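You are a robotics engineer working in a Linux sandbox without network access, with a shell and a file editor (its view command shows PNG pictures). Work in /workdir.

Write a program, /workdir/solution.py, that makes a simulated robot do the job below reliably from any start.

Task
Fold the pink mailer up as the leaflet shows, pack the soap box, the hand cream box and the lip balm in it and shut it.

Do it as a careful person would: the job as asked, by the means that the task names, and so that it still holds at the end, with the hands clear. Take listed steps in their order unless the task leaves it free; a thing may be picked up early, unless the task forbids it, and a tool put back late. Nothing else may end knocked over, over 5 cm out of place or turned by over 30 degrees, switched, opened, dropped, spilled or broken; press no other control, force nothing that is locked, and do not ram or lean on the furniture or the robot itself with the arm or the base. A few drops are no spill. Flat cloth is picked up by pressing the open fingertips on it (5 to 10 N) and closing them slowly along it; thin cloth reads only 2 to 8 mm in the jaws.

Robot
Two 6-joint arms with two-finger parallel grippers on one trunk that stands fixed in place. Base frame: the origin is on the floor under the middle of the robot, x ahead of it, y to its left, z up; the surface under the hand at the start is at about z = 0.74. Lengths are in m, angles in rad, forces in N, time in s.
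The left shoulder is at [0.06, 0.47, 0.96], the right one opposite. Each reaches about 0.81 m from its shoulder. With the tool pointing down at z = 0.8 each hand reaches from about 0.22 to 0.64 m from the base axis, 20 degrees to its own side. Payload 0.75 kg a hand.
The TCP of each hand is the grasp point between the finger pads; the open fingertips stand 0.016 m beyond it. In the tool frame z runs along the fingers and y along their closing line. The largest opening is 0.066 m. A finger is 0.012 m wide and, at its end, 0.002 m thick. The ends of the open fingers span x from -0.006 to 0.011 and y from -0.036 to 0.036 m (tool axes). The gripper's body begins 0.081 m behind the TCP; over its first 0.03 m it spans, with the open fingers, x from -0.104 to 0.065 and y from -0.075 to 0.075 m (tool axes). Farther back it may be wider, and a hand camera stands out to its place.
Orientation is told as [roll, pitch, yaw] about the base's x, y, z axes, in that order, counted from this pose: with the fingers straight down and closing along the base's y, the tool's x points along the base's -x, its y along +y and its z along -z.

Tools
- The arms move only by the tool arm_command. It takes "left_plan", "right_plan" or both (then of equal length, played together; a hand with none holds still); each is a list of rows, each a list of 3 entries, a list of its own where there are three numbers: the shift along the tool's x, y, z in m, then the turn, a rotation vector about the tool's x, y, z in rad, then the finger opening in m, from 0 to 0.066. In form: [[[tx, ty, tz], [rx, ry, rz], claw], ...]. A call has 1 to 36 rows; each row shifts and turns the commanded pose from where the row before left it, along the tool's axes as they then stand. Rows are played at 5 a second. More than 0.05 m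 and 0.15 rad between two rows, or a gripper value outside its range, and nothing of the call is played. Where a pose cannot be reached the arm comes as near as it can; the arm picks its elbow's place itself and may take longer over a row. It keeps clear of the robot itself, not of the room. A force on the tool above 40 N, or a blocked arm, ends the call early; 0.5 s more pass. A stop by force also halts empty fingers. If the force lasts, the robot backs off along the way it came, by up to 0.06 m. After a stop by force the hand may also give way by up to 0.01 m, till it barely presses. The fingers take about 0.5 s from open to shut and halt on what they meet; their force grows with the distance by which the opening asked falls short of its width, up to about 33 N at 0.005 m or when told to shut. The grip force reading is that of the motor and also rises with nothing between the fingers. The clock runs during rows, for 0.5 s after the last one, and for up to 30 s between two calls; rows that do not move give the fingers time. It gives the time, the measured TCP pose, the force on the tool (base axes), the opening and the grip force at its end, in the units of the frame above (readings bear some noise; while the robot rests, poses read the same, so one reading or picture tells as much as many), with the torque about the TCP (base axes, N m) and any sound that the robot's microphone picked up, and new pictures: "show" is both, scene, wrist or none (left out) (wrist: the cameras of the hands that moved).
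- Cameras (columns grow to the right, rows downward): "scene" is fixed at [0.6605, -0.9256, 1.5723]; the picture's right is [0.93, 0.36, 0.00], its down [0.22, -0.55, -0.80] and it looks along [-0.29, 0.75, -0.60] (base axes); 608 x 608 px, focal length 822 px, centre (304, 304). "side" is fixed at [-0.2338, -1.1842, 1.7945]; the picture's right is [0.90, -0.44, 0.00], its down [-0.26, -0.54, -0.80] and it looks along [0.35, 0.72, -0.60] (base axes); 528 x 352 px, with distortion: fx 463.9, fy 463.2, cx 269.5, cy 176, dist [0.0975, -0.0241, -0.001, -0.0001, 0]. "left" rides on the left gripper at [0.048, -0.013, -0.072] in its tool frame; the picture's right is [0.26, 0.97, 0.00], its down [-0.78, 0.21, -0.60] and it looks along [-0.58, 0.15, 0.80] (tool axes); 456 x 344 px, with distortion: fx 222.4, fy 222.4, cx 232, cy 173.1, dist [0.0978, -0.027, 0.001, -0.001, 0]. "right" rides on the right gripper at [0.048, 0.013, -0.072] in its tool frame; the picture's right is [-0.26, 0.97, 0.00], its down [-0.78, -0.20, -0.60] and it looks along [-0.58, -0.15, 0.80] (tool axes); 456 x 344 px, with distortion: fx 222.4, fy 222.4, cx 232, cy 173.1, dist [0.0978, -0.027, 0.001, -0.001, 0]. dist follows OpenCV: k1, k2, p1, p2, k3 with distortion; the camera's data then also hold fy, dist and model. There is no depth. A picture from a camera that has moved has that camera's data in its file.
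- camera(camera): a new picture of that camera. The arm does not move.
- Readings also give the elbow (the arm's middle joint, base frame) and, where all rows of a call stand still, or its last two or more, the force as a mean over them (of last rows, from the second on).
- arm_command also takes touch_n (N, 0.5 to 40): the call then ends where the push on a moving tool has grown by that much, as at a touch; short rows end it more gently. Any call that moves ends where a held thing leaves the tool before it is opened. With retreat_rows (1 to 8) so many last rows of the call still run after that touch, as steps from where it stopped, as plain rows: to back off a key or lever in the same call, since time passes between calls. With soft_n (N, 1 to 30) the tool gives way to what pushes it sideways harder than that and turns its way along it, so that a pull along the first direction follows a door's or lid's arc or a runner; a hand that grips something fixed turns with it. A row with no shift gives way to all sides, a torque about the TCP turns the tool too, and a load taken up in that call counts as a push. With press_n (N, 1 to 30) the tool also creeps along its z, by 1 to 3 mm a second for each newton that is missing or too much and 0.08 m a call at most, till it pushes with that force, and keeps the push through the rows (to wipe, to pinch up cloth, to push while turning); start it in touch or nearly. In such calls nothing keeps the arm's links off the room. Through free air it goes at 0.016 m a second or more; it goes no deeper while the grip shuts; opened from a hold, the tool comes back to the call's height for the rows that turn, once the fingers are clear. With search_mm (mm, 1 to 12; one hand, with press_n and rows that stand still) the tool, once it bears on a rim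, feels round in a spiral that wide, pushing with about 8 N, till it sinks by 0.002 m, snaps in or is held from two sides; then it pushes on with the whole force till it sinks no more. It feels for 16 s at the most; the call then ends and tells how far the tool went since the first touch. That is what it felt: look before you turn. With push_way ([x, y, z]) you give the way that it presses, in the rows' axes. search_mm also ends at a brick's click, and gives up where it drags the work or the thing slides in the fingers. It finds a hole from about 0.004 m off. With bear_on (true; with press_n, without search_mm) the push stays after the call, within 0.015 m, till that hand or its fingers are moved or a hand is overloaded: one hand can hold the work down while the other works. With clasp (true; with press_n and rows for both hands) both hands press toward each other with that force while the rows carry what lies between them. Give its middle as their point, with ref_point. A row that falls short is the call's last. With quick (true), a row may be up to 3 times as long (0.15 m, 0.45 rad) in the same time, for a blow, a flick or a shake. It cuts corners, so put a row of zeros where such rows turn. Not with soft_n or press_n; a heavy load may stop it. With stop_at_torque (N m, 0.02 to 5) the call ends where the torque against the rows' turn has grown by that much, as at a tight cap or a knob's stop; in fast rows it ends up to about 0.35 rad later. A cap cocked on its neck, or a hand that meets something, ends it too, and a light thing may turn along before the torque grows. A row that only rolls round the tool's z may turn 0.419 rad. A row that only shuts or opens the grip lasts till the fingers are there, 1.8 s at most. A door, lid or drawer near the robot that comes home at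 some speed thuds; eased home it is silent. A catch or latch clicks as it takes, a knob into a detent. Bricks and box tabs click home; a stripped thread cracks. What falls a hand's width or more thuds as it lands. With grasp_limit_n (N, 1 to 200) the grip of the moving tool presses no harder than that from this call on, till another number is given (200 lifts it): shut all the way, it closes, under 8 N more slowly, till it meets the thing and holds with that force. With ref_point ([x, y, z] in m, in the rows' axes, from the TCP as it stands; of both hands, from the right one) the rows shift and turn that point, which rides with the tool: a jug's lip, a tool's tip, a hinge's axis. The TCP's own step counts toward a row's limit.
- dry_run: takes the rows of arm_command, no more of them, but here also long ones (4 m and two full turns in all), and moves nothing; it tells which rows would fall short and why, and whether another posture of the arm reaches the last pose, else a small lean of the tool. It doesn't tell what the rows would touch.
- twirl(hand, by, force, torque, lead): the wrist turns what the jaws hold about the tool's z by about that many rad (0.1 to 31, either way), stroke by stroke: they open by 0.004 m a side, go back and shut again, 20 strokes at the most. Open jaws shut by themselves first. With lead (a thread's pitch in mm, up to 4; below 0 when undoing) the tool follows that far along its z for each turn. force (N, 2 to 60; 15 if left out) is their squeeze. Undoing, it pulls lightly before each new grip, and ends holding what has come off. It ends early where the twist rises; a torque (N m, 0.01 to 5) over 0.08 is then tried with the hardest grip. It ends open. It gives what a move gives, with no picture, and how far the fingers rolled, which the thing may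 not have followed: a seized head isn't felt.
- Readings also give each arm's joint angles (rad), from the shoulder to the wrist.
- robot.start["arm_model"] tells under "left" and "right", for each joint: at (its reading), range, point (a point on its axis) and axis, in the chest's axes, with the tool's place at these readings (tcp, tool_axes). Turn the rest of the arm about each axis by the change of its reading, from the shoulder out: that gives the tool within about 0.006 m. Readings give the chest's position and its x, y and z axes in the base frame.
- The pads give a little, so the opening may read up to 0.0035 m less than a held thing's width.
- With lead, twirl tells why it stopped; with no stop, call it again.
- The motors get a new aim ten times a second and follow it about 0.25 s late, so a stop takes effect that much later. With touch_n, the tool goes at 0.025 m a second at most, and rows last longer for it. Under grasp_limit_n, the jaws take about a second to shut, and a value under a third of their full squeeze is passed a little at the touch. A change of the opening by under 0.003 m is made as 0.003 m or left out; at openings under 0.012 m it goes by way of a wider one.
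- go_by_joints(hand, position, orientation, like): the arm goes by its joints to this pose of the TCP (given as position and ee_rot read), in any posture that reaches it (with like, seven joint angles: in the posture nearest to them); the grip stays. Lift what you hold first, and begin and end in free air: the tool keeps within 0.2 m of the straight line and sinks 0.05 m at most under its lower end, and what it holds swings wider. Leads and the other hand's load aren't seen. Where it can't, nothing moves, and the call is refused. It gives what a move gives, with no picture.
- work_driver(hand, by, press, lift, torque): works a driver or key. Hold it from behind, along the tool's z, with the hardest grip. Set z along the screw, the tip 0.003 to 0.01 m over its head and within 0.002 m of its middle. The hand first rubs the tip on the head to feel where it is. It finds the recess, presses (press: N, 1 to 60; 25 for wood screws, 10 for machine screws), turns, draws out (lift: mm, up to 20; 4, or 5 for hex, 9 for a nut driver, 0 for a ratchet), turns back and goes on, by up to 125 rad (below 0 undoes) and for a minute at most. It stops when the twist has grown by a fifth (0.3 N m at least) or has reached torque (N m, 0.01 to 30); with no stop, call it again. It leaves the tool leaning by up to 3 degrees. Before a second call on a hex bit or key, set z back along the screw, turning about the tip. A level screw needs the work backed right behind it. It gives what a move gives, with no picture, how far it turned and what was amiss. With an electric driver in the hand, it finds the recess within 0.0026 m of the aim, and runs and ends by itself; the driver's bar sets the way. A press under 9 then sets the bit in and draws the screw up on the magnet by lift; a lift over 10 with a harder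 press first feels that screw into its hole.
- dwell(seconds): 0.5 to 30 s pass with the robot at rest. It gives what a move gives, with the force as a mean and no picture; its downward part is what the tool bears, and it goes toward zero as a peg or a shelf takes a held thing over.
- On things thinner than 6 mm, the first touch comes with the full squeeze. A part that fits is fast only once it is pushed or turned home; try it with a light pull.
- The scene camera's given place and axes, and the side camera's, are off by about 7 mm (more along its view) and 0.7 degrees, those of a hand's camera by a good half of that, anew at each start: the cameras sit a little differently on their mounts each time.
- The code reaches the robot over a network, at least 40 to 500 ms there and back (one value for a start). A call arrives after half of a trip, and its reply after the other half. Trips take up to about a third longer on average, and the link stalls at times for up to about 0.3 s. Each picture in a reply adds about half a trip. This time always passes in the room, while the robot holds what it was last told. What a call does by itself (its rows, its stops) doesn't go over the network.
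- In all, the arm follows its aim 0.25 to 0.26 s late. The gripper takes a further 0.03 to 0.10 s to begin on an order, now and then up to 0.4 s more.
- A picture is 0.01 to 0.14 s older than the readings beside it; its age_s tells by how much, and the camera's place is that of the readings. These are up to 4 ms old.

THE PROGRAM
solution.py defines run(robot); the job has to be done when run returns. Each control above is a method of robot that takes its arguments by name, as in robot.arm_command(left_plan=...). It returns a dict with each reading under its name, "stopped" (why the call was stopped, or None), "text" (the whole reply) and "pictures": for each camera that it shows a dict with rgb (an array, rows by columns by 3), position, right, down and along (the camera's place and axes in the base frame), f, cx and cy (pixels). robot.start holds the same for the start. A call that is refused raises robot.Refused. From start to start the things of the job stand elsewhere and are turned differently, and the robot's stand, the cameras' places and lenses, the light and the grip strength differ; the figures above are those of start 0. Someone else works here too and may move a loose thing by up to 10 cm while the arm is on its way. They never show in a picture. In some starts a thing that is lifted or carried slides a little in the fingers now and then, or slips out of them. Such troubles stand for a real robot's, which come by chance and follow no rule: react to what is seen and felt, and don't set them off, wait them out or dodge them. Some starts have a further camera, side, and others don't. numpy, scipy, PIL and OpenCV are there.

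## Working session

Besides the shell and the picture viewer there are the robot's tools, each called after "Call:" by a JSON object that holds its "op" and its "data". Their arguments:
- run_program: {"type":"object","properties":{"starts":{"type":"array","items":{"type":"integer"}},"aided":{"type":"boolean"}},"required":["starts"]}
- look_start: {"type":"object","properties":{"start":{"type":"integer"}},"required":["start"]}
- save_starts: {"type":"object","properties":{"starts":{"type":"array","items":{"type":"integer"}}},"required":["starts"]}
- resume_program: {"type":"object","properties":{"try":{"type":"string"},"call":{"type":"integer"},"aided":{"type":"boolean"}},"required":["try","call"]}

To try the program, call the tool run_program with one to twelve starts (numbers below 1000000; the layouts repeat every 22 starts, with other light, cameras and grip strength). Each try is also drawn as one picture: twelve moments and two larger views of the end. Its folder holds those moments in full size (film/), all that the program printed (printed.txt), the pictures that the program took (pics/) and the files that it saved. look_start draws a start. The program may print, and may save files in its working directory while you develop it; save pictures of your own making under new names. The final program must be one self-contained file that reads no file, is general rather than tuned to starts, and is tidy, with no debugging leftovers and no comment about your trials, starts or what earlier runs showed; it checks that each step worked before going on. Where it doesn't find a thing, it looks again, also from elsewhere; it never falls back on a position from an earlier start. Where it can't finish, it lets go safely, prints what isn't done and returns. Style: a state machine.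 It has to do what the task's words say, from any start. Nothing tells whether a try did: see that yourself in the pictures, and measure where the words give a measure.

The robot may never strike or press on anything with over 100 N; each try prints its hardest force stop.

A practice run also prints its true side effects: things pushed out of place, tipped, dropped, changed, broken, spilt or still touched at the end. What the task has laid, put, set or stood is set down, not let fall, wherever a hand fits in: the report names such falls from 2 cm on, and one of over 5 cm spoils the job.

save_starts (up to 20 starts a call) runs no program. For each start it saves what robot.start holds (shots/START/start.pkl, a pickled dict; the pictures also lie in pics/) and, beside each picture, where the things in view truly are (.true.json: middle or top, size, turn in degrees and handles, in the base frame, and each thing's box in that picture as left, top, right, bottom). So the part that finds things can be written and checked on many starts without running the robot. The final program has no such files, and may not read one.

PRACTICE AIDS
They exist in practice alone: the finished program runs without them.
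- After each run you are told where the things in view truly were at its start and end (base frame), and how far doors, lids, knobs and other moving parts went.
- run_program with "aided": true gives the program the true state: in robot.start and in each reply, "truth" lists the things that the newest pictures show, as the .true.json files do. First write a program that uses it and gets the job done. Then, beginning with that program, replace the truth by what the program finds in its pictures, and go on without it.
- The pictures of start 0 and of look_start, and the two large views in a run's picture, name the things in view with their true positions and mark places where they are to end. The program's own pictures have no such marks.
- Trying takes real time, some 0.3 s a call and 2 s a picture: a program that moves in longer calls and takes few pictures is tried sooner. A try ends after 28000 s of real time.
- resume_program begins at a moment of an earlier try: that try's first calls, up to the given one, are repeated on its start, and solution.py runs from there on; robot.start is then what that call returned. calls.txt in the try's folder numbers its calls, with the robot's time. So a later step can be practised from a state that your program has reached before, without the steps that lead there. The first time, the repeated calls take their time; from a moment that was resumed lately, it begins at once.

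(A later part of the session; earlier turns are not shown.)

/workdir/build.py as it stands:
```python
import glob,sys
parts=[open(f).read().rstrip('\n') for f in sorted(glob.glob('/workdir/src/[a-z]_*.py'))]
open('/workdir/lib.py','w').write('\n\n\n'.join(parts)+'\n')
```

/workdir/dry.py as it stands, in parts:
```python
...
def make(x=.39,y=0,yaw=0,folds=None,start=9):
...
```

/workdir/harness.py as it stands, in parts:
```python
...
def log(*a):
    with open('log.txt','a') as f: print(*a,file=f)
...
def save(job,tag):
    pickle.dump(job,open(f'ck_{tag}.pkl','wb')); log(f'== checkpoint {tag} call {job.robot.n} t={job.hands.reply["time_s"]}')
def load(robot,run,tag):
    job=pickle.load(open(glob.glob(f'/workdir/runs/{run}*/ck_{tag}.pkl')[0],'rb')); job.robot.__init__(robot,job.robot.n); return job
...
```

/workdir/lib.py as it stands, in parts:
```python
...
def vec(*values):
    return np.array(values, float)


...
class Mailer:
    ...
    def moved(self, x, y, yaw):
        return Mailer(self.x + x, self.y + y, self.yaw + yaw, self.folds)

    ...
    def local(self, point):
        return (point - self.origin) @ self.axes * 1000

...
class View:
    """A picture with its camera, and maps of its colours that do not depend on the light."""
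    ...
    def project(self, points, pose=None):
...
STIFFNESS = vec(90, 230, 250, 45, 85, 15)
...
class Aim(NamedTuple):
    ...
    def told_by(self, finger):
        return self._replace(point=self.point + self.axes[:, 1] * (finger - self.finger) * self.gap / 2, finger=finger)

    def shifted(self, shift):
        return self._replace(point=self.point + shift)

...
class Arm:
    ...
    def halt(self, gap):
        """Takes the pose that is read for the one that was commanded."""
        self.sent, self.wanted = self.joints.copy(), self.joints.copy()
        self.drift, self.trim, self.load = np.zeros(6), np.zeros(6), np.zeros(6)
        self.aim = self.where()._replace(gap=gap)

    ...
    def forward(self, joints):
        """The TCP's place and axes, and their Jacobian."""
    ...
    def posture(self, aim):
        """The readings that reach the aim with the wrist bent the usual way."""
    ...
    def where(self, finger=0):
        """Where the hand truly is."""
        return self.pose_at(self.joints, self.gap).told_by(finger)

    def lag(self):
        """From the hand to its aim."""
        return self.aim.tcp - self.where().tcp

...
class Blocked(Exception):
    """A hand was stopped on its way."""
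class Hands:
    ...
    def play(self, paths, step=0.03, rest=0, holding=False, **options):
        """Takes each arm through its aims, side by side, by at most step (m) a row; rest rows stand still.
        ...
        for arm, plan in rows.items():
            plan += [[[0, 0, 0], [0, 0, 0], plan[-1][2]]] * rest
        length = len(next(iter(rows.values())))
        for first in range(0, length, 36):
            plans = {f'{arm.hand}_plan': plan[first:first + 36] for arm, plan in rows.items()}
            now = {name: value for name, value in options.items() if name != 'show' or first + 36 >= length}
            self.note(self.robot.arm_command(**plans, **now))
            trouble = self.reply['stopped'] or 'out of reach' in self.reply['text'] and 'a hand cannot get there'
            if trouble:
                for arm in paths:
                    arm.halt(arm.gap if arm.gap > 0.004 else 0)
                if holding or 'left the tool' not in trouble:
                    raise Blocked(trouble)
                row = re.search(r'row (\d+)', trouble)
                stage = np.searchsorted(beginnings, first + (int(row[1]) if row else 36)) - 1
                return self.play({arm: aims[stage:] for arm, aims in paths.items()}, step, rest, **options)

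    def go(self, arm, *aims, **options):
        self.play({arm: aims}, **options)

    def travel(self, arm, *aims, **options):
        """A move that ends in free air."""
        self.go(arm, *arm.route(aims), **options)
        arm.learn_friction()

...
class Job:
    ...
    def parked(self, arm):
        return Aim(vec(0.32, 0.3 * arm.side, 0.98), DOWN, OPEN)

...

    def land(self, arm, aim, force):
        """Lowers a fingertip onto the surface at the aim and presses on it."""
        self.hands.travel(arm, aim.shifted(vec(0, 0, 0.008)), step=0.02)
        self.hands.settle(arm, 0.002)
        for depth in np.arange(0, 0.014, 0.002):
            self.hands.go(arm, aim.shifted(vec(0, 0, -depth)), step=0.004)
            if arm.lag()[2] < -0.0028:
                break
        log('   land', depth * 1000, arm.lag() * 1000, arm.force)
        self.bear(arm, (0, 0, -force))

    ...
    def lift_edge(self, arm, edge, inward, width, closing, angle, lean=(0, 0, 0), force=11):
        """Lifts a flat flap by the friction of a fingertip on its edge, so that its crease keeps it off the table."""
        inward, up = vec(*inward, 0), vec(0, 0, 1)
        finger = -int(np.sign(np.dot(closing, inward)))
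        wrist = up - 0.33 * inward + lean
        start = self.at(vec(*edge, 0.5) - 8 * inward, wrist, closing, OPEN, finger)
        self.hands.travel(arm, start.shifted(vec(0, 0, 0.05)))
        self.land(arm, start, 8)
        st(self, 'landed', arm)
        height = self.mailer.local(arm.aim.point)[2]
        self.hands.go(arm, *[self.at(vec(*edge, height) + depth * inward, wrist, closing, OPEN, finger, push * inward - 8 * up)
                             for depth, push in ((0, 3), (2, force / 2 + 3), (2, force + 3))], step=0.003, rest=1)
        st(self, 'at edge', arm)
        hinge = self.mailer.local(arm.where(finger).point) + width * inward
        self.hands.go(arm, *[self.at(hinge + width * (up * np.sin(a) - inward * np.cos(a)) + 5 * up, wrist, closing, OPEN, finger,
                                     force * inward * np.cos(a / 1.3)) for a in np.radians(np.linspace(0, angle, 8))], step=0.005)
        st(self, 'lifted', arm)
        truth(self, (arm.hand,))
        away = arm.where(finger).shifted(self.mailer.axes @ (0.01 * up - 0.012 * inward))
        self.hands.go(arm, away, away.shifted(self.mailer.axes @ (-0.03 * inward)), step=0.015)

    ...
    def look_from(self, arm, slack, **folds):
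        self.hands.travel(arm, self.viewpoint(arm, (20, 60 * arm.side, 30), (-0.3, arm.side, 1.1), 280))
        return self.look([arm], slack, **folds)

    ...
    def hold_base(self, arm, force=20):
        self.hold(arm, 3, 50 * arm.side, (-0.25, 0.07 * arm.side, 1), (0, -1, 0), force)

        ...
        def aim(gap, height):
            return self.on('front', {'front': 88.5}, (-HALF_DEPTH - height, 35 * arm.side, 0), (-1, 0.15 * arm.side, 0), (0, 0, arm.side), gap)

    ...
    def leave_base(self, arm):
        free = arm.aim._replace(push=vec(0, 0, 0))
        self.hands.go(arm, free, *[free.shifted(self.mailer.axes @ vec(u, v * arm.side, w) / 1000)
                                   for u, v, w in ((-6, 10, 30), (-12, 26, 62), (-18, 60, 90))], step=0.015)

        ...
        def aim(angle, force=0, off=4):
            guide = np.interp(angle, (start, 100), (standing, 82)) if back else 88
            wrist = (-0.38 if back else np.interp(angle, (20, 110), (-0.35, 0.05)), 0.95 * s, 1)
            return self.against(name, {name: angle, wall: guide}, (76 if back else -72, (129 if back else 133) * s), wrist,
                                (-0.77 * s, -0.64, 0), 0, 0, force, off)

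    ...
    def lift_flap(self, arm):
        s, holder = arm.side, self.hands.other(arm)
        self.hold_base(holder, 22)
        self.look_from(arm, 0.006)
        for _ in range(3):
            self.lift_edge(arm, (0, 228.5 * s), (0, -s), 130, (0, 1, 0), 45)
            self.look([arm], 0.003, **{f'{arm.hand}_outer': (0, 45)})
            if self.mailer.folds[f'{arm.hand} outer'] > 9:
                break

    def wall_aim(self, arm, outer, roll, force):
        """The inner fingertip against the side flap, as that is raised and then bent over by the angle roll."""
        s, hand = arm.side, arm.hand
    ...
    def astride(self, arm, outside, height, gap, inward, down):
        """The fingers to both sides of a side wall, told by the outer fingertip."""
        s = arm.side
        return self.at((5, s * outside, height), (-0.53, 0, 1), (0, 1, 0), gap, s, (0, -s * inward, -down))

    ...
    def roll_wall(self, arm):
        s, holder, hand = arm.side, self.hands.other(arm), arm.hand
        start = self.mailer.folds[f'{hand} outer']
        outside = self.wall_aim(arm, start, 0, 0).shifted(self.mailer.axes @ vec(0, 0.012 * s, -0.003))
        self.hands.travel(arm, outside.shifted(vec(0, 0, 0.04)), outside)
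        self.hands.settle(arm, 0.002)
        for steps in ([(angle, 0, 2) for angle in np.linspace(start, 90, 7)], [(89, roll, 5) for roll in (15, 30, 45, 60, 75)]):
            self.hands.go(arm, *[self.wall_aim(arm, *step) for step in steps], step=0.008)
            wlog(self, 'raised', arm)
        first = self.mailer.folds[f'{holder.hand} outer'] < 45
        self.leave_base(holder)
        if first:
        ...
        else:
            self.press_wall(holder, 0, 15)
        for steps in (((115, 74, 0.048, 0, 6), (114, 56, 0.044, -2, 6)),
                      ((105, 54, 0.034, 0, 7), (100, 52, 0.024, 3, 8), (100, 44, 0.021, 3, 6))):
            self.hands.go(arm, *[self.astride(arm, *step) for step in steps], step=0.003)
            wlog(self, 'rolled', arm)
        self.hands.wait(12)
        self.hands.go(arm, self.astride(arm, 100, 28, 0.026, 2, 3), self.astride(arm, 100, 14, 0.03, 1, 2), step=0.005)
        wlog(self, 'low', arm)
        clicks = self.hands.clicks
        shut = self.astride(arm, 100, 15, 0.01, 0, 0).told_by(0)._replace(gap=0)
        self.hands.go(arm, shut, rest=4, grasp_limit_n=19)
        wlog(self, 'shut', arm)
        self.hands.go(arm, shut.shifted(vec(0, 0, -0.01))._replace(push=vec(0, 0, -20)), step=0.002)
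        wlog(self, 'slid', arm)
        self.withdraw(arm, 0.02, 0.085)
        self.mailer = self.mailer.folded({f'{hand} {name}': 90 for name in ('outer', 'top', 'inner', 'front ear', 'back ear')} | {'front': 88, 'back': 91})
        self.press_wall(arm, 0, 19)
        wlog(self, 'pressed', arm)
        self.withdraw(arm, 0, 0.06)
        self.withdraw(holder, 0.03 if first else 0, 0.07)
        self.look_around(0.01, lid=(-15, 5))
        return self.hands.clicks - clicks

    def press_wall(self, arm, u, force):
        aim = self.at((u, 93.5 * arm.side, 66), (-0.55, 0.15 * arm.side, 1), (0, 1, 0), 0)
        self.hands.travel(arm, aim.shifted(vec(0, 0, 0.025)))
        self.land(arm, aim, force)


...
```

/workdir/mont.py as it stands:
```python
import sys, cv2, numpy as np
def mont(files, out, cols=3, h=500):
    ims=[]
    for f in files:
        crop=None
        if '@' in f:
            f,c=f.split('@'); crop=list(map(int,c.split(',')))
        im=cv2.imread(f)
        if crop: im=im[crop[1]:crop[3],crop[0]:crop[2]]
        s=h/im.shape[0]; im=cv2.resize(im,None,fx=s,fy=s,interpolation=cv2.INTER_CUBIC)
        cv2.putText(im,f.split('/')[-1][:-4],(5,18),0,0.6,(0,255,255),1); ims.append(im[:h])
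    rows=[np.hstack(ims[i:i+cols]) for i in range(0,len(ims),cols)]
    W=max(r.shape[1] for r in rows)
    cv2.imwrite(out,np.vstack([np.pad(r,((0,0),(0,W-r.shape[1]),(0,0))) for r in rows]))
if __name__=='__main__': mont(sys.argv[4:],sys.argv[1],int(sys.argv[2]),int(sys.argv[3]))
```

```bash
cd /workdir && python3 - <<'E'
p='src/f_job.py'; s=open(p).read()
s=s.replace("""np.arange(0, 0.014, 0.002):
            self.hands.go(arm, aim.shifted(vec(0, 0, -depth)), step=0.004)
            if arm.lag()[2] < -0.0028:""","""np.arange(0.001, 0.014, 0.002):
            self.hands.go(arm, aim.shifted(vec(0, 0, -depth)), step=0.004)
            if arm.lag()[2] < -0.0032:""")
s=s.replace("((0, 3), (2, force / 2 + 3), (2, force + 3))","((0, 2), (2, force / 2 + 1), (2, force + 1))").replace("push * inward - 8 * up)","push * inward - 6 * up)").replace("self.land(arm, start, 8)","self.land(arm, start, 6)")
s=s.replace("""        start = self.mailer.folds[f'{hand} outer']
        outside""","""        self.hold_base(holder, 22)
        self.look_from(arm, 0.006, **{f'{hand}_outer': (5, 45)})
        start = self.mailer.folds[f'{hand} outer']
        outside""")
s=s.replace("""            if self.mailer.folds[f'{arm.hand} outer'] > 9:
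                break
""","""            if self.mailer.folds[f'{arm.hand} outer'] > 9:
                break
        self.hands.travel(arm, self.parked(arm))
        self.leave_base(holder)
""")
s=s.replace("""        wlog(self, 'low', arm)
        clicks = self.hands.clicks
        shut = self.astride(arm, 100, 15, 0.01, 0, 0).told_by(0)._replace(gap=0)
        self.hands.go(arm, shut, rest=4, grasp_limit_n=19)
        wlog(self, 'shut', arm)
        self.hands.go(arm, shut.shifted(vec(0, 0, -0.01))._replace(push=vec(0, 0, -20)), step=0.002)
""","""        self.insist(arm, (1, 0, 1))
        wlog(self, 'low', arm)
        clicks = self.hands.clicks
        shut = self.astride(arm, 100, 14, 0.01, 0, 2).told_by(0)._replace(gap=0)
        self.hands.go(arm, shut, rest=4, grasp_limit_n=19)
        wlog(self, 'shut', arm)
        self.hands.go(arm, shut.shifted(vec(0, 0, -0.009))._replace(push=vec(0, 0, -20)), step=0.002)
""")
s=s.replace("""    def land(self""","""    def insist(self, arm, ways):
        \"\"\"Leads the aim on, along those of the mailer's axes that are marked, until the hand has got to where it was sent.\"\"\"
        goal = arm.aim.tcp
        for _ in range(4):
            miss = self.mailer.axes @ ((goal - arm.where().tcp) @ self.mailer.axes * ways)
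            log('   insist', miss * 1000, arm.force)
            if np.linalg.norm(miss) < 0.003 or np.linalg.norm(arm.force) > 22:
                break
            self.hands.go(arm, arm.aim.shifted(miss * min(0.8, 0.008 / np.linalg.norm(miss))), step=0.004)

    def land(self""")
s=s.replace("(5, s * outside, height), (-0.53, 0, 1)","(2, s * outside, height), (-0.53, 0, 1)")
s=s.replace("        self.press_wall(arm, 0, 19)\n","        if self.hands.clicks > clicks:\n            self.press_wall(arm, 0, 19)\n")
open(p,'w').write(s)
E
python3 build.py; cat > solution.py <<'E'
import sys; sys.path.insert(0,'/workdir')
from lib import *
from harness import *
def run(robot):
    j=load(robot,'046','ears2'); L,R=j.left,j.right; H=j.hands; H.clicks=0
    j.lift_flap(R); j.lift_flap(L); save(j,'flaps')
    log('clicks',j.roll_wall(L)); save(j,'wall1')
    log('clicks',j.roll_wall(R)); save(j,'box')
E
cat > lg.sh <<'E'
#!/bin/bash
# compact log of the last run
D=$(ls -dt runs/*/ | head -1); echo $D; grep -v "^   land" $D/log.txt | sed 's/ [LR]\.[a-z ]* [0-9-]*\/?//g; s/   */ /g' | cut -c1-${1:-150} | tail -${2:-60}
E
chmod +x lg.sh
```

```text
(no output)
```

Call:
{"op": "resume_program", "data": {"try": "046_start9", "call": 251, "aided": true}}

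```text
start 9: the program ran to its end; ended at 725 s after 194 calls; force stops 0; side effects: none; picture: runs/059_start9/film.png
truly, at the start (base frame, m): pink mailer middle [0.342, 0.004, 0.741], turned -90.0 degrees; soap box middle [0.456, -0.199, 0.748], turned -177.0 degrees; pink mailer inside top [0.346, 0.005, 0.743], turned -90.0 degrees; hand cream box middle [0.344, -0.295, 0.748], turned 63.0 degrees; lip balm middle [0.6, 0.242, 0.748], turned 17.0 degrees; caddy handle middle [0.375, -0.405, 0.812], turned -180.0 degrees; pink mailer left outer wall middle [0.342, 0.134, 0.741], turned to -0.0 degrees (shut 90.0, open 0.0); pink mailer left wall top middle [0.341, 0.169, 0.741], turned to 0.0 degrees (shut 90.0, open 0.0); pink mailer left front ear middle [0.255, 0.124, 0.741], turned to -0.0 degrees (shut 90.0, open 0.0); pink mailer left inner wall middle [0.341, 0.204, 0.741], turned to 0.0 degrees (shut 90.0, open 0.0); pink mailer left back ear middle [0.428, 0.125, 0.741], turned to 0.0 degrees (shut 90.0, open 0.0); pink mailer right inner wall middle [0.344, -0.195, 0.741], turned to 0.0 degrees (shut 90.0, open 0.0); pink mailer right wall top middle [0.343, -0.16, 0.741], turned to 0.0 degrees (shut 90.0, open 0.0); pink mailer front wall middle [0.255, 0.004, 0.741], turned to 0.0 degrees (shut 90.0, open 0.0); pink mailer right back ear middle [0.43, -0.115, 0.741], turned to 0.0 degrees (shut 90.0, open 0.0); pink mailer back wall middle [0.431, 0.005, 0.741], turned to -0.0 degrees (shut 90.0, open 0.0)
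truly, at the end (base frame, m): pink mailer middle [0.421, 0.011, 0.741], turned -89.0 degrees; soap box middle [0.482, -0.204, 0.748], turned 176.0 degrees; pink mailer inside top [0.425, 0.011, 0.743], turned -89.0 degrees; hand cream box middle [0.344, -0.295, 0.748], turned 63.0 degrees; lip balm middle [0.6, 0.242, 0.748], turned 17.0 degrees; pink mailer left lid wing middle [0.479, 0.121, 0.86], turned to 8.8 degrees (shut 90.0, open 0.0); pink mailer right lid wing middle [0.484, -0.099, 0.86], turned to 1.0 degrees (shut 90.0, open 0.0); pink mailer left wall top middle [0.42, 0.106, 0.804], turned to 90.9 degrees (shut 90.0, open 0.0); pink mailer right wall top middle [0.423, -0.085, 0.805], turned to 81.4 degrees (shut 90.0, open 0.0); pink mailer left outer wall middle [0.42, 0.109, 0.773], turned to 89.6 degrees (shut 90.0, open 0.0); pink mailer left front ear middle [0.388, 0.105, 0.772], turned to 89.5 degrees (shut 90.0, open 0.0); pink mailer left inner wall middle [0.42, 0.102, 0.773], turned to 88.5 degrees (shut 90.0, open 0.0); pink mailer tuck flap middle [0.491, 0.011, 0.942], turned to -0.3 degrees (shut 90.0, open 0.0); pink mailer left back ear middle [0.452, 0.106, 0.772], turned to 89.5 degrees (shut 90.0, open 0.0); pink mailer right front ear middle [0.391, -0.085, 0.772], turned to 89.5 degrees (shut 90.0, open 0.0); pink mailer right outer wall middle [0.423, -0.088, 0.773], turned to 89.6 degrees (shut 90.0, open 0.0)
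truly, parts that move: pink mailer left outer wall turns from 90 (shut) to 0 (open) degrees: -0 at the start, -0 to 90.4 on the way, 89.6 at the end; pink mailer left wall top turns from 90 (shut) to 0 (open) degrees: 0 at the start, -0.1 to 90.9 on the way, 90.9 at the end; pink mailer left front ear turns from 90 (shut) to 0 (open) degrees: -0 at the start, -0 to 90 on the way, 89.5 at the end; pink mailer left inner wall turns from 90 (shut) to 0 (open) degrees: 0 at the start, 0 to 107.7 on the way, 88.5 at the end; pink mailer left back ear turns from 90 (shut) to 0 (open) degrees: 0 at the start, 0 to 92 on the way, 89.5 at the end; pink mailer right inner wall turns from 90 (shut) to 0 (open) degrees: 0 at the start, -0.6 to 107.3 on the way, 97.9 at the end; pink mailer right wall top turns from 90 (shut) to 0 (open) degrees: 0 at the start, 0 to 99.4 on the way, 81.4 at the end; pink mailer front wall turns from 90 (shut) to 0 (open) degrees: 0 at the start, 0 to 89.4 on the way, 89.4 at the end
```

```bash
cd /workdir && ./lg.sh 190
```

```text
runs/059_start9/
 #260 SEEN 0.397 0.002 -1 share 0.87 n 838 err -4 -2 -0| front 92/88 back 69/69 lid -4/-4 L.front ear 97/88 L.back ear 92/81 L.wing 10/10 R.front ear 107/88
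#268 landed r tip [ -0. -238.3 -2.5] lag [-0.1 1. 0.3] F [1.4 0.9 9.2] gap 65.1
#269 at edge r tip [ -1.3 -226.8 -1.8] lag [ 0.9 0.4 -0.5] F [ -1.2 -12.7 1.8] gap 65.9
#270 lifted r tip [ -11.1 -171.5 97.9] lag [ 10.1 -16.6 -3.4] F [ 0.8 -1. -2.3] gap 65.9
 #271 T: ([0.401, 0.004, 0.741], -1, 0) L.front ear 88, L.back ear 81, front 88, back 69, R.front ear 88, R.back ear 80, R.lid wing 1, R.top 4
 #275 SEEN 0.397 0.003 -1 share 0.81 n 737 err -4 -1 -0| front 92/88 back 69/69 lid -4/? L.front ear 97/88 L.back ear 92/81 R.front ear 107/88 R.back ear 87/80 R.top 0/4
#281 landed r tip [ 0.9 -236.1 -0.8] lag [-0.2 0.9 0.3] F [ 2.2 1.1 10.4] gap 64.8
#282 at edge r tip [ -0.2 -225.4 0.4] lag [-0.3 -0.9 -1.2] F [ -2.4 -12.2 2.3] gap 65.9
#283 lifted r tip [ -10.1 -172.5 99.9] lag [ 10.2 -14.4 -2.9] F [-0.6 -0.5 -2. ] gap 65.9
 #284 T: ([0.401, 0.005, 0.741], -2, 0) R.inner 8, L.front ear 88, L.back ear 81, front 88, R.top 16, back 69, R.outer 42, R.front ear 88, R.back ear 80
 #288 SEEN 0.397 0.004 -2 share 0.80 n 635 err -4 -1 0| front 92/88 back 69/69 lid -4/? L.front ear 97/88 L.back ear 92/81 R.front ear 107/88 R.outer 17/14 R.top 0/6
 #301 SEEN 0.397 0.002 -2 share 0.91 n 1004 err -4 -2 0| front 92/88 back 69/69 lid -4/-4 L.front ear 97/88 L.wing 10/10 R.front ear 107/88 R.back ear 87/80 R.outer 17/14 R.top 0/6
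#308 landed l tip [ -0.1 235.8 1. ] lag [ 0.2 -0.5 -0.1] F [-0.2 0.7 9.2] gap 65.1
#309 at edge l tip [ -1.6 226.1 0.2] lag [0.9 0.1 0.6] F [-2.9 12.5 3.2] gap 65.9
#310 lifted l tip [-10.1 170.4 99.6] lag [ 8.7 17. -3.1] F [ 0. 0. -2.] gap 65.9
 #311 T: ([0.401, 0.002, 0.741], -2, 0) L.inner 8, R.front ear 88, R.back ear 80, front 88, L.top 9, R.outer 14, back 69, L.outer 46, L.front ear 88, L.back ear 81, L.lid wing 10
 #315 SEEN 0.397 -0.001 -2 share 0.90 n 930 err -4 -3 0| front 92/88 back 69/69 lid -4/? L.back ear 92/81 L.outer 16/16 L.wing 10/10 R.front ear 107/88 R.back ear 87/80 R.outer 17/14 R.top 0
== checkpoint flaps call 317 t=528.5
 #329 SEEN 0.397 -0.001 -2 share 0.89 n 989 err -4 -3 0| front 92/88 back 69/69 lid -4/-4 L.front ear 97/88 R.front ear 107/88 R.back ear 87/80 R.outer 17/14 R.top 0/6
333 raised [83.9 16.8 5.3 88.3 68.8] roll 22.1 gap 0.0 grip 15.9 F [-1.8 3.8 1. ] tip [-3.1 98.8 94.3]
336 raised [86.4 65.1 18. 88.3 68.8] roll 83.1 gap 48.1 grip 0.0 F [-2.3 1.7 3. ] tip [-4.6 64.2 76.4]
#340 ear pinched r tip [ 35.8 -96.7 48.3] lag [ 0.9 -0.7 -0.4] F [-3.4 -0.7 0.7] gap 2.2
#341 upright r tip [ 18.6 -95.9 34.8] lag [ 2.9 -1.5 3.1] F [ 4. 3.8 11.7] gap 2.2
 #343 T: ([0.401, 0.001, 0.741], -2, 0) R.back ear 86, L.top 69, L.inner 17, R.front ear 88, R.outer 14, L.outer 85, L.back ear 89, R.top 6, L.lid wing -2, R.lid wing 1, R.inner 1, back 92
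346 rolled [84.6 78.7 44.4 nan nan] roll 123.1 gap 45.4 grip 0.6 F [-1.5 -1.8 6.7] tip [ -2.5 113.5 53.3]
 #347 STOP stopped in row 9 (left hand): the held thing left the tool; the commanded pose is now the [-0.2, 0.8, 1.1] [0.1, 0.0, -0.3]
350 rolled [90.4 85.4 73.7 nan nan] roll 159.1 gap 19.7 grip 2.8 F [1.2 1.5 4.2] tip [ 0. 98.5 41.7]
 insist [-0.5 0. -1.4] [-1.9 2.7 2.4]
354 low [89.5 89.9 69.1 88.3 nan] roll 159.0 gap 29.4 grip 1.8 F [-1.9 2.7 2.4] tip [ 2.6 97.5 15.3]
357 shut [ 89.9 72.5 107.7 nan nan] roll 180.2 gap 8.6 grip 17.2 F [ 0.5 -2.4 2.9] tip [ 2.8 93.5 15.1]
 #358 ! heard: click, click
360 slid [89.7 81.1 99.3 nan 91.1] roll 180.4 gap 8.9 grip 18.0 F [ 0.2 -2.1 23.2] tip [ 3.1 94.1 7.4]
369 pressed [89.5 89.2 90.1 nan nan] roll 179.3 gap 0.0 grip 16.7 F [ 2.5 -1.5 19.7] tip [ 1.7 91.5 67.4]
 #379 SEEN 0.413 0.004 -3 share 0.77 n 1071 err -3 -3 -0| front 88/? back 91/? lid -5/-4 L.front ear 90/90 L.back ear 90/90 L.outer 90/90 L.top 90/89 L.inner 90/90 L.wing 10/9 R.front ear 10
clicks 2
== checkpoint wall1 call 379 t=624.3
 #387 SEEN 0.413 0.005 -3 share 0.83 n 669 err -3 -2 -0| front 88/88 back 91/91 lid -5/-4 L.front ear 90/90 L.back ear 90/90 L.outer 90/90 L.top 90/89 L.inner 90/90 L.wing 10/9 R.front ear 1
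393 raised [84. 15.1 7.4 88.1 89. ] roll 22.5 gap 0.0 grip 16.8 F [-1.6 -2.1 1.2] tip [ 4.6 -93.6 111.6]
396 raised [90.4 45.2 13.6 88.1 89. ] roll 58.8 gap 47.8 grip 0.2 F [-0.9 -1.6 2.3] tip [ 4.2 -61.6 92.5]
408 rolled [82.4 92.4 12.5 nan nan] roll 104.9 gap 45.1 grip 0.4 F [-0.2 0.7 2.7] tip [ 6.6 -113.9 63.7]
411 rolled [90.4 99.3 11. nan 89. ] roll 110.3 gap 23.2 grip 3.9 F [ 0.4 -4.7 8.7] tip [ 10.7 -95.6 60.8]
 insist [-16. 0.8 -20.4] [ 0.3 -0.5 1.8]
 insist [ -5.4 0.3 -10.9] [1.5 1.2 2.2]
 insist [-2.5 0.1 -4.6] [0.2 1.2 2.4]
 insist [-0.9 0. -0.4] [ 0.6 -0.3 2.2]
418 low [89.8 98.8 59.4 88.2 89. ] roll 158.2 gap 30.2 grip 1.2 F [ 0.6 -0.3 2.2] tip [ 3.6 -93.1 14.2]
421 shut [ 89.9 72.8 107.3 87.9 nan] roll 180.1 gap 8.9 grip 18.2 F [-0.2 3.3 -4. ] tip [ 4.5 -89.6 22.9]
 #422 ! heard: click, click
424 slid [89.7 81.2 99.1 88.3 nan] roll 180.3 gap 8.6 grip 18.0 F [-4.4 -2.3 21.5] tip [ 4. -89.9 13.7]
435 pressed [89.5 81.4 97.9 89.4 nan] roll 179.3 gap 0.0 grip 16.0 F [ 4.6 5.3 16.5] tip [ -0.8 -93.1 67.6]
 #445 SEEN 0.420 0.008 1 share 0.72 n 888 err -1 -3 -0| front 88/? back 91/? lid -7/-4 L.front ear 90/90 L.back ear 90/90 L.outer 90/90 L.top 90/91 L.inner 90/88 L.wing 10/9 R.front ear 90/9
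clicks 2
== checkpoint box call 445 t=724.4
```

```bash
cd /workdir && cat > exp.py <<'E'
import dry
from lib import *
np.set_printoptions(precision=2)
j=dry.make(.413,.005,-3); R=j.right
a=j.astride(R,100,20,.025,0,0); q=R.posture(a); t,ax,J=R.forward(q); r=a.point-t
Jp=J[:3]+np.cross(J[3:].T,r).T
print(np.degrees(q)); print(Jp@np.diag(1/STIFFNESS)@Jp.T*1000)
E
python3 exp.py; grep -n "" runs/059_start9/calls.txt | sed -n '/:40[5-9] \|:41[0-8] /p' | cut -c1-100; cat runs/059_start9/printed.txt | tail -5;  python3 - <<'E'
import cv2,glob,numpy as np
D='/workdir/runs/059_start9/pics/'
S=sorted(glob.glob(D+'*scene.png'))[-7:-4]; R=sorted(glob.glob(D+'*right.png'))[-7:-4]
a=np.hstack([cv2.resize(cv2.imread(f)[130:470,60:460],(456,388)) for f in S[:3]]); b=np.hstack([cv2.imread(f) for f in R[:3]])
cv2.imwrite('/workdir/v/a.png',np.clip(np.vstack([a,b])*1.4,0,255).astype(np.uint8))
E
```

```text
[ 57.19  40.62  90.31 -38.2   41.    87.72]
[[ 2.21 -1.09  0.67]
 [-1.09  2.46  0.67]
 [ 0.67  0.67  1.49]]
405:405 669.8 s arm_command
406:406 672.0 s arm_command
407:407 672.1 s camera
408:408 672.3 s camera
409:409 674.8 s arm_command
410:410 675.0 s camera
411:411 675.1 s camera
412:412 687.8 s dwell
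413:413 690.5 s arm_command
414:414 692.1 s arm_command
415:415 693.1 s arm_command
416:416 694.1 s arm_command
417:417 694.3 s camera
418:418 694.5 s camera
```

View /workdir/v/a.png

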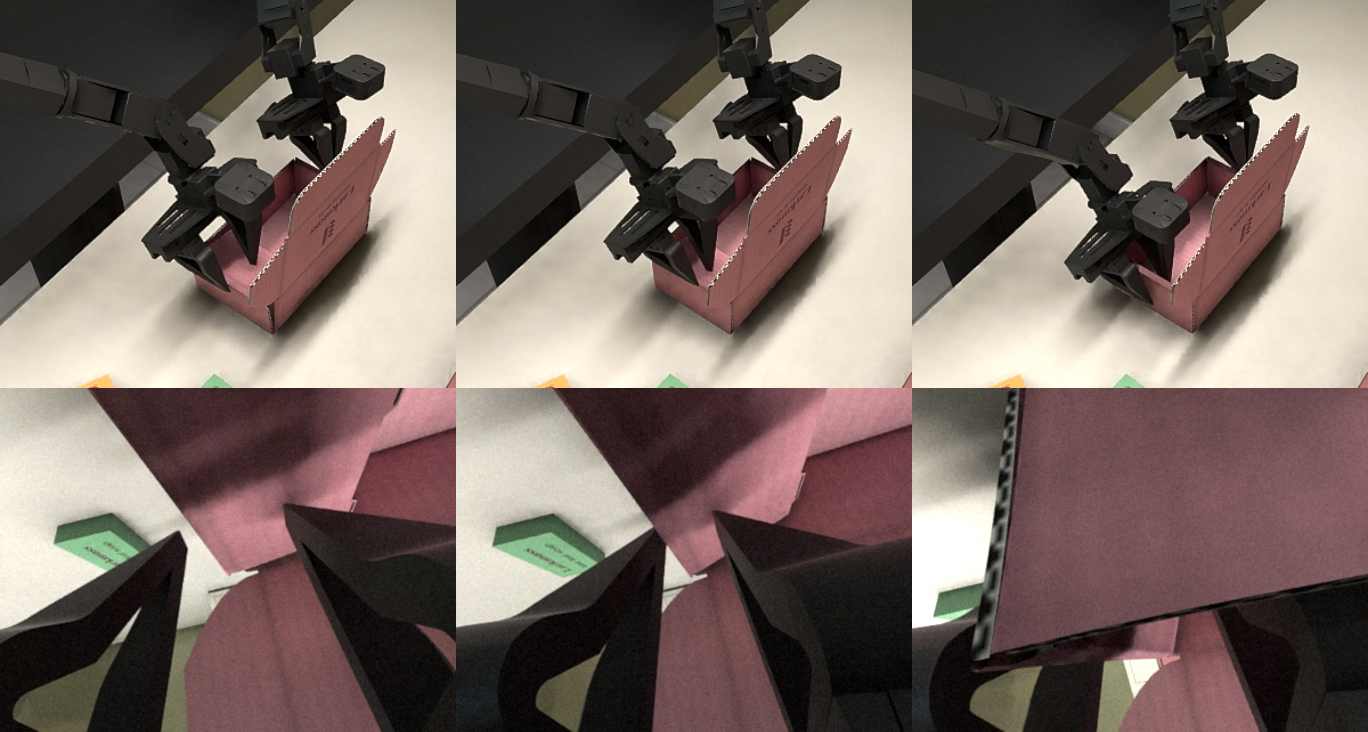

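```bash
cd /workdir && python3 - <<'E'
p='src/d_arm.py'; s=open(p).read()
a=s.index("            if trouble:\n"); b=s.index("    def go(self")
s=s[:a]+"""            if trouble:
                idle = {arm: [arm.aim] * len(stages) for arm in (self.left, self.right) if arm not in paths}
                for arm in self.left, self.right:
                    arm.halt(arm.aim.gap if arm in idle else arm.gap if arm.gap > 0.004 else 0)
                if holding or 'left the tool' not in trouble:
                    raise Blocked(trouble)
                row = re.search(r'row (\\d+)', trouble)
                stage = np.searchsorted(beginnings, first + (int(row[1]) if row else 36)) - 1
                return self.play({arm: aims[stage:] for arm, aims in (paths | idle).items()}, step, rest, **options)

"""+s[b:]
open(p,'w').write(s)
p='src/f_job.py'; s=open(p).read()
s=s.replace("""        wlog(self, 'slid', arm)
""","""        wlog(self, 'slid', arm)
        self.mailer = self.mailer.moved(*self.mailer.axes[:2, 1] * (self.mailer.local(arm.where().point)[1] - 94.8 * s) / 1000, 0)
""")
s=s.replace("(u, 93.5 * arm.side, 66)","(u, 92.5 * arm.side, 66)")
open(p,'w').write(s)
E
python3 build.py
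cat > exp.py <<'E'
import pickle,json,glob,numpy as np,cv2
from lib import *
np.set_printoptions(precision=2,suppress=True,linewidth=200)
S={}; crops=[]
for k in range(22):
    st=pickle.load(open(f'shots/{k}/start.pkl','rb'))
    for c,p in st['pictures'].items():
        v=View(p); f=glob.glob(f'shots/{k}/**/*{c}*.true.json',recursive=True)
        T=json.load(open(f[0])); T=T if isinstance(T,list) else T.get('things',T)
        for t in T:
            n=t['name']
            if n in('soap box','hand cream box','lip balm','pink mailer'):
                if k==0 and c=='scene': print(t)
                px=v.project(np.array(t['centre']))
                b=t.get('box') or t.get('bbox')
                l,tp,r,bt=[int(x) for x in b]
                if l<0 or tp<0 or r-l<8 or bt-tp<8: continue
                sl=np.s_[tp+(bt-tp)//3:bt-(bt-tp)//3,l+(r-l)//3:r-(r-l)//3]
                if v.magenta[sl].size and np.median(v.bright[sl])>.25: S.setdefault(n,[]).append([np.median(x[sl]) for x in(v.magenta,v.warm,v.bright)])
for n,x in S.items(): print(n,len(x),'\n',np.percentile(x,[3,10,50,90,97],axis=0).T)
E
python3 exp.py; python3 mont.py v/a.png 4 420 $(for k in 1 4 7 12 15 17 19 20; do ls shots/$k/pics/*scene.png; done)
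```

```text
{'name': 'pink mailer', 'centre': [0.309, 0.004, 0.741], 'size': [0.196, 0.113, 0.003], 'yaw': -107.0, 'tilt': 0, 'foot_top_z': [0.74, 0.743], 'box': [239, 311, 372, 404]}
{'name': 'soap box', 'centre': [0.355, -0.298, 0.748], 'size': [0.068, 0.044, 0.017], 'yaw': 45.0, 'tilt': 0, 'foot_top_z': [0.74, 0.757], 'box': [225, 476, 287, 525]}
{'name': 'hand cream box', 'centre': [0.53, -0.214, 0.748], 'size': [0.095, 0.028, 0.017], 'yaw': -170.0, 'tilt': 0, 'foot_top_z': [0.74, 0.757], 'box': [368, 473, 444, 509]}
{'name': 'lip balm', 'centre': [0.414, 0.313, 0.748], 'size': [0.042, 0.042, 0.016], 'yaw': 162.0, 'tilt': 0, 'foot_top_z': [0.74, 0.756], 'box': [410, 252, 434, 272]}Traceback (most recent call last):
  File "/workdir/exp.py", line 16, in <module>
    l,tp,r,bt=[int(x) for x in b]
                               ^
TypeError: 'NoneType' object is not iterable
```

View /workdir/v/a.png

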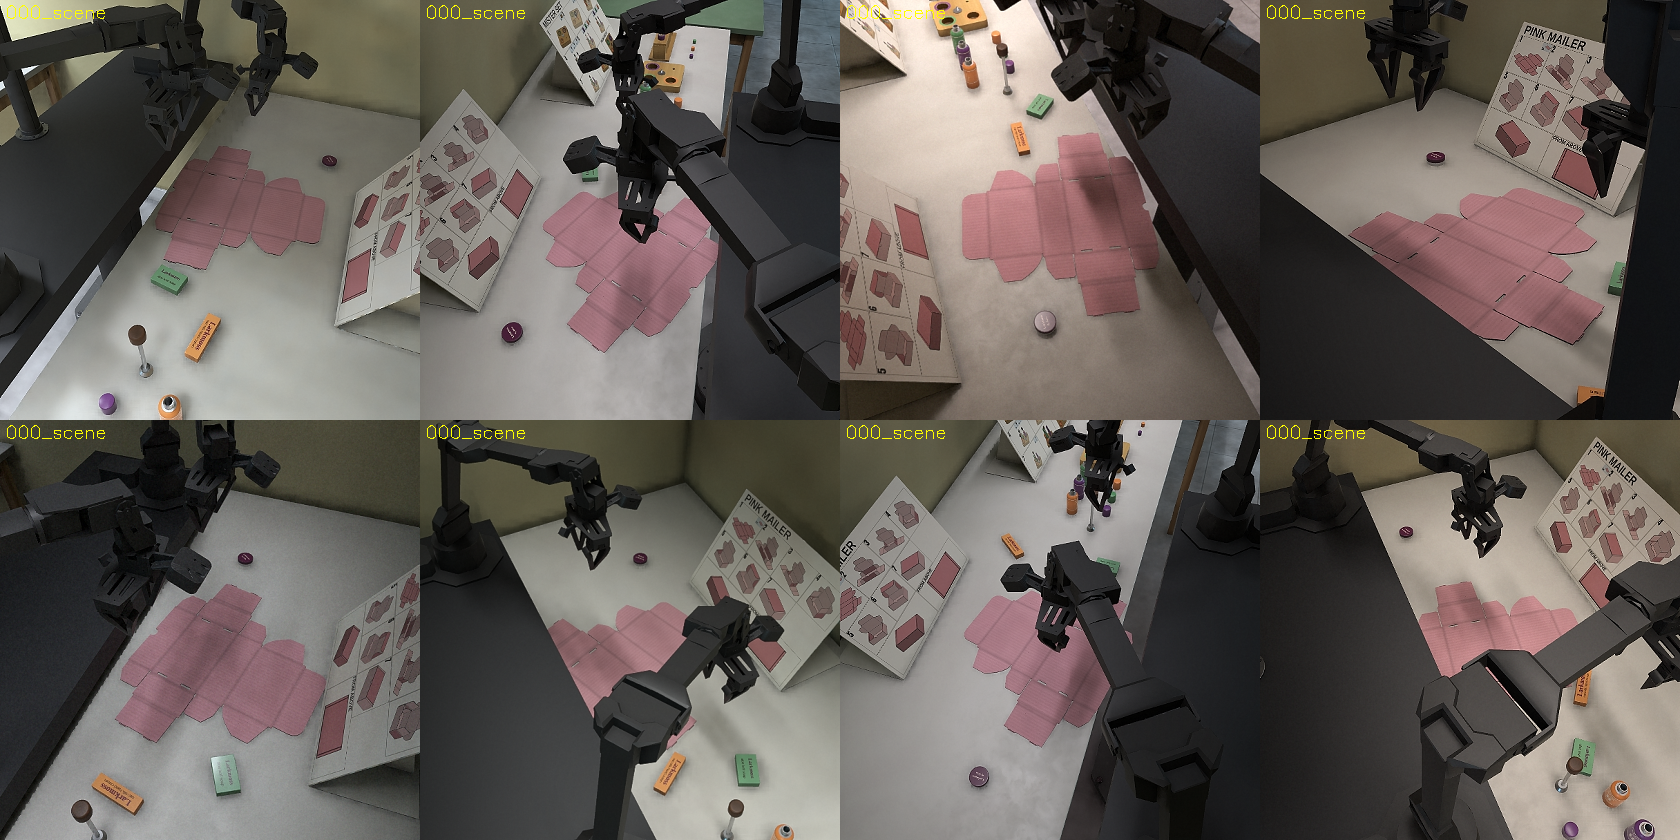

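```bash
cd /workdir && cat > exp.py <<'E'
import pickle,json,glob,numpy as np,cv2
from lib import *
np.set_printoptions(precision=2,suppress=True,linewidth=200)
S={}; 
for k in range(22):
    st=pickle.load(open(f'shots/{k}/start.pkl','rb')); L={}
    for c,p in st['pictures'].items():
        v=View(p); f=glob.glob(f'shots/{k}/**/*{c}*.true.json',recursive=True)
        T=json.load(open(f[0])); T=T if isinstance(T,list) else T.get('things',T)
        for t in T:
            n=t['name']; L[n]=t
            if n in('soap box','hand cream box','lip balm','pink mailer') and t.get('box'):
                l,tp,r,bt=[int(x) for x in t['box']]
                if l<0 or tp<0 or r-l<8 or bt-tp<8: continue
                sl=np.s_[tp+(bt-tp)//3:bt-(bt-tp)//3,l+(r-l)//3:r-(r-l)//3]
                if v.magenta[sl].size and np.median(v.bright[sl])>.22: S.setdefault(n,[]).append([np.median(x[sl]) for x in(v.magenta,v.warm,v.bright)])
    g=lambda n,o=0:('%4.0f %4.0f %4.0f'%(L[n]['centre'][0]*1e3,L[n]['centre'][1]*1e3,L[n]['yaw']+o) if n in L else '      ?       ')
    print('%2d'%k,'M',g('pink mailer',90),'| S',g('soap box'),'| C',g('hand cream box'),'| B',g('lip balm')[:9],'| H',g('caddy handle')[:9],'side' if 'side' in st['pictures'] else '')
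for n,x in S.items(): print(n,len(x),'\n',np.percentile(x,[3,10,50,90,97],axis=0).T)
E
python3 exp.py
```

```text
 0 M  309    4  -17 | S  355 -298   45 | C  530 -214 -170 | B  414  313 | H       ?   side
 1 M  324   23    4 | S  330 -261   -8 | C  449 -359  -97 | B  584  282 | H       ?   side
 2 M  277   90  -29 | S  502 -235  113 | C  360 -227  -76 | B  374  407 | H  325 -355 side
 3 M  351  -80   31 | S  307 -333   51 | C  650 -157   40 | B  495  374 | H  375 -405 side
 4 M  327   15  -26 | S  546 -252  -73 | C  352 -261   92 | B  573  244 | H  375 -405 side
 5 M  299  -36   13 | S  362 -336    6 | C  602 -330  137 | B  326  419 | H  325 -455 side
 6 M  313  -18   27 | S  573 -217  169 | C  445 -362   71 | B  419  311 | H  375 -405 side
 7 M  304   30  -12 | S  313 -315   43 | C  394 -226   86 | B  484  231 | H       ?   side
 8 M  278  -46   16 | S  308 -387  -10 | C  403 -319  -75 | B  344  384 | H  325 -455 side
 9 M  342    4    0 | S  456 -199 -177 | C  344 -295   63 | B  600  242 | H  375 -405 side
10 M  366  -82   22 | S  434 -366   -6 | C  558 -224 -140 | B  571  208 | H  425 -455 side
11 M  295  -63    4 | S  494 -277  132 | C  359 -384 -170 | B  409  186 | H  325 -455 side
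12 M  341   -7   10 | S  501 -214   25 | C  283 -346  126 | B  559  326 | H  375 -405 side
13 M  379   22   30 | S  562 -220 -130 | C  468 -358 -145 | B  529  377 | H  375 -405 side
14 M  325   -3   17 | S  283 -339 -116 | C  446 -337  117 | B  370  240 | H  325 -455 side
15 M  332   22  -10 | S  489 -230  -61 | C  320 -329  170 | B  343  357 | H  325 -405 side
16 M  362   64  -36 | S  346 -317  -17 | C  367 -205  -19 | B  583  257 | H       ?   side
17 M  278    0   20 | S  438 -354 -117 | C  286 -289 -147 | B  531  343 | H  325 -455 side
18 M  243  -75   -8 | S  470 -339  -57 | C  363 -316   87 | B  424  204 | H  325 -455 side
19 M  346   15  -12 | S  335 -309    0 | C  629 -304  140 | B  446  354 | H       ?   side
20 M  285  -93  -10 | S  394 -422 -130 | C  483 -278   51 | B  267  373 | H  325 -455 side
21 M  305   31  -10 | S  481 -411   33 | C  417 -241  -13 | B  532  189 | H  325 -455 side
pink mailer 45 
 [[0.28 0.37 0.39 0.4  0.41]
 [0.11 0.19 0.2  0.25 0.26]
 [0.53 0.57 0.92 1.   1.07]]
soap box 61 
 [[-0.53 -0.51 -0.47 -0.33 -0.1 ]
 [-0.12 -0.11 -0.1  -0.08 -0.06]
 [ 0.61  0.64  0.78  0.87  1.1 ]]
hand cream box 57 
 [[-0.06 -0.04  0.01  0.07  0.1 ]
 [ 0.31  0.56  0.71  0.75  0.77]
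 [ 0.8   0.88  0.98  1.08  1.11]]
lip balm 60 
 [[0.32 0.52 0.74 0.87 0.9 ]
 [0.05 0.15 0.18 0.2  0.24]
 [0.32 0.36 0.48 0.58 0.65]]
```

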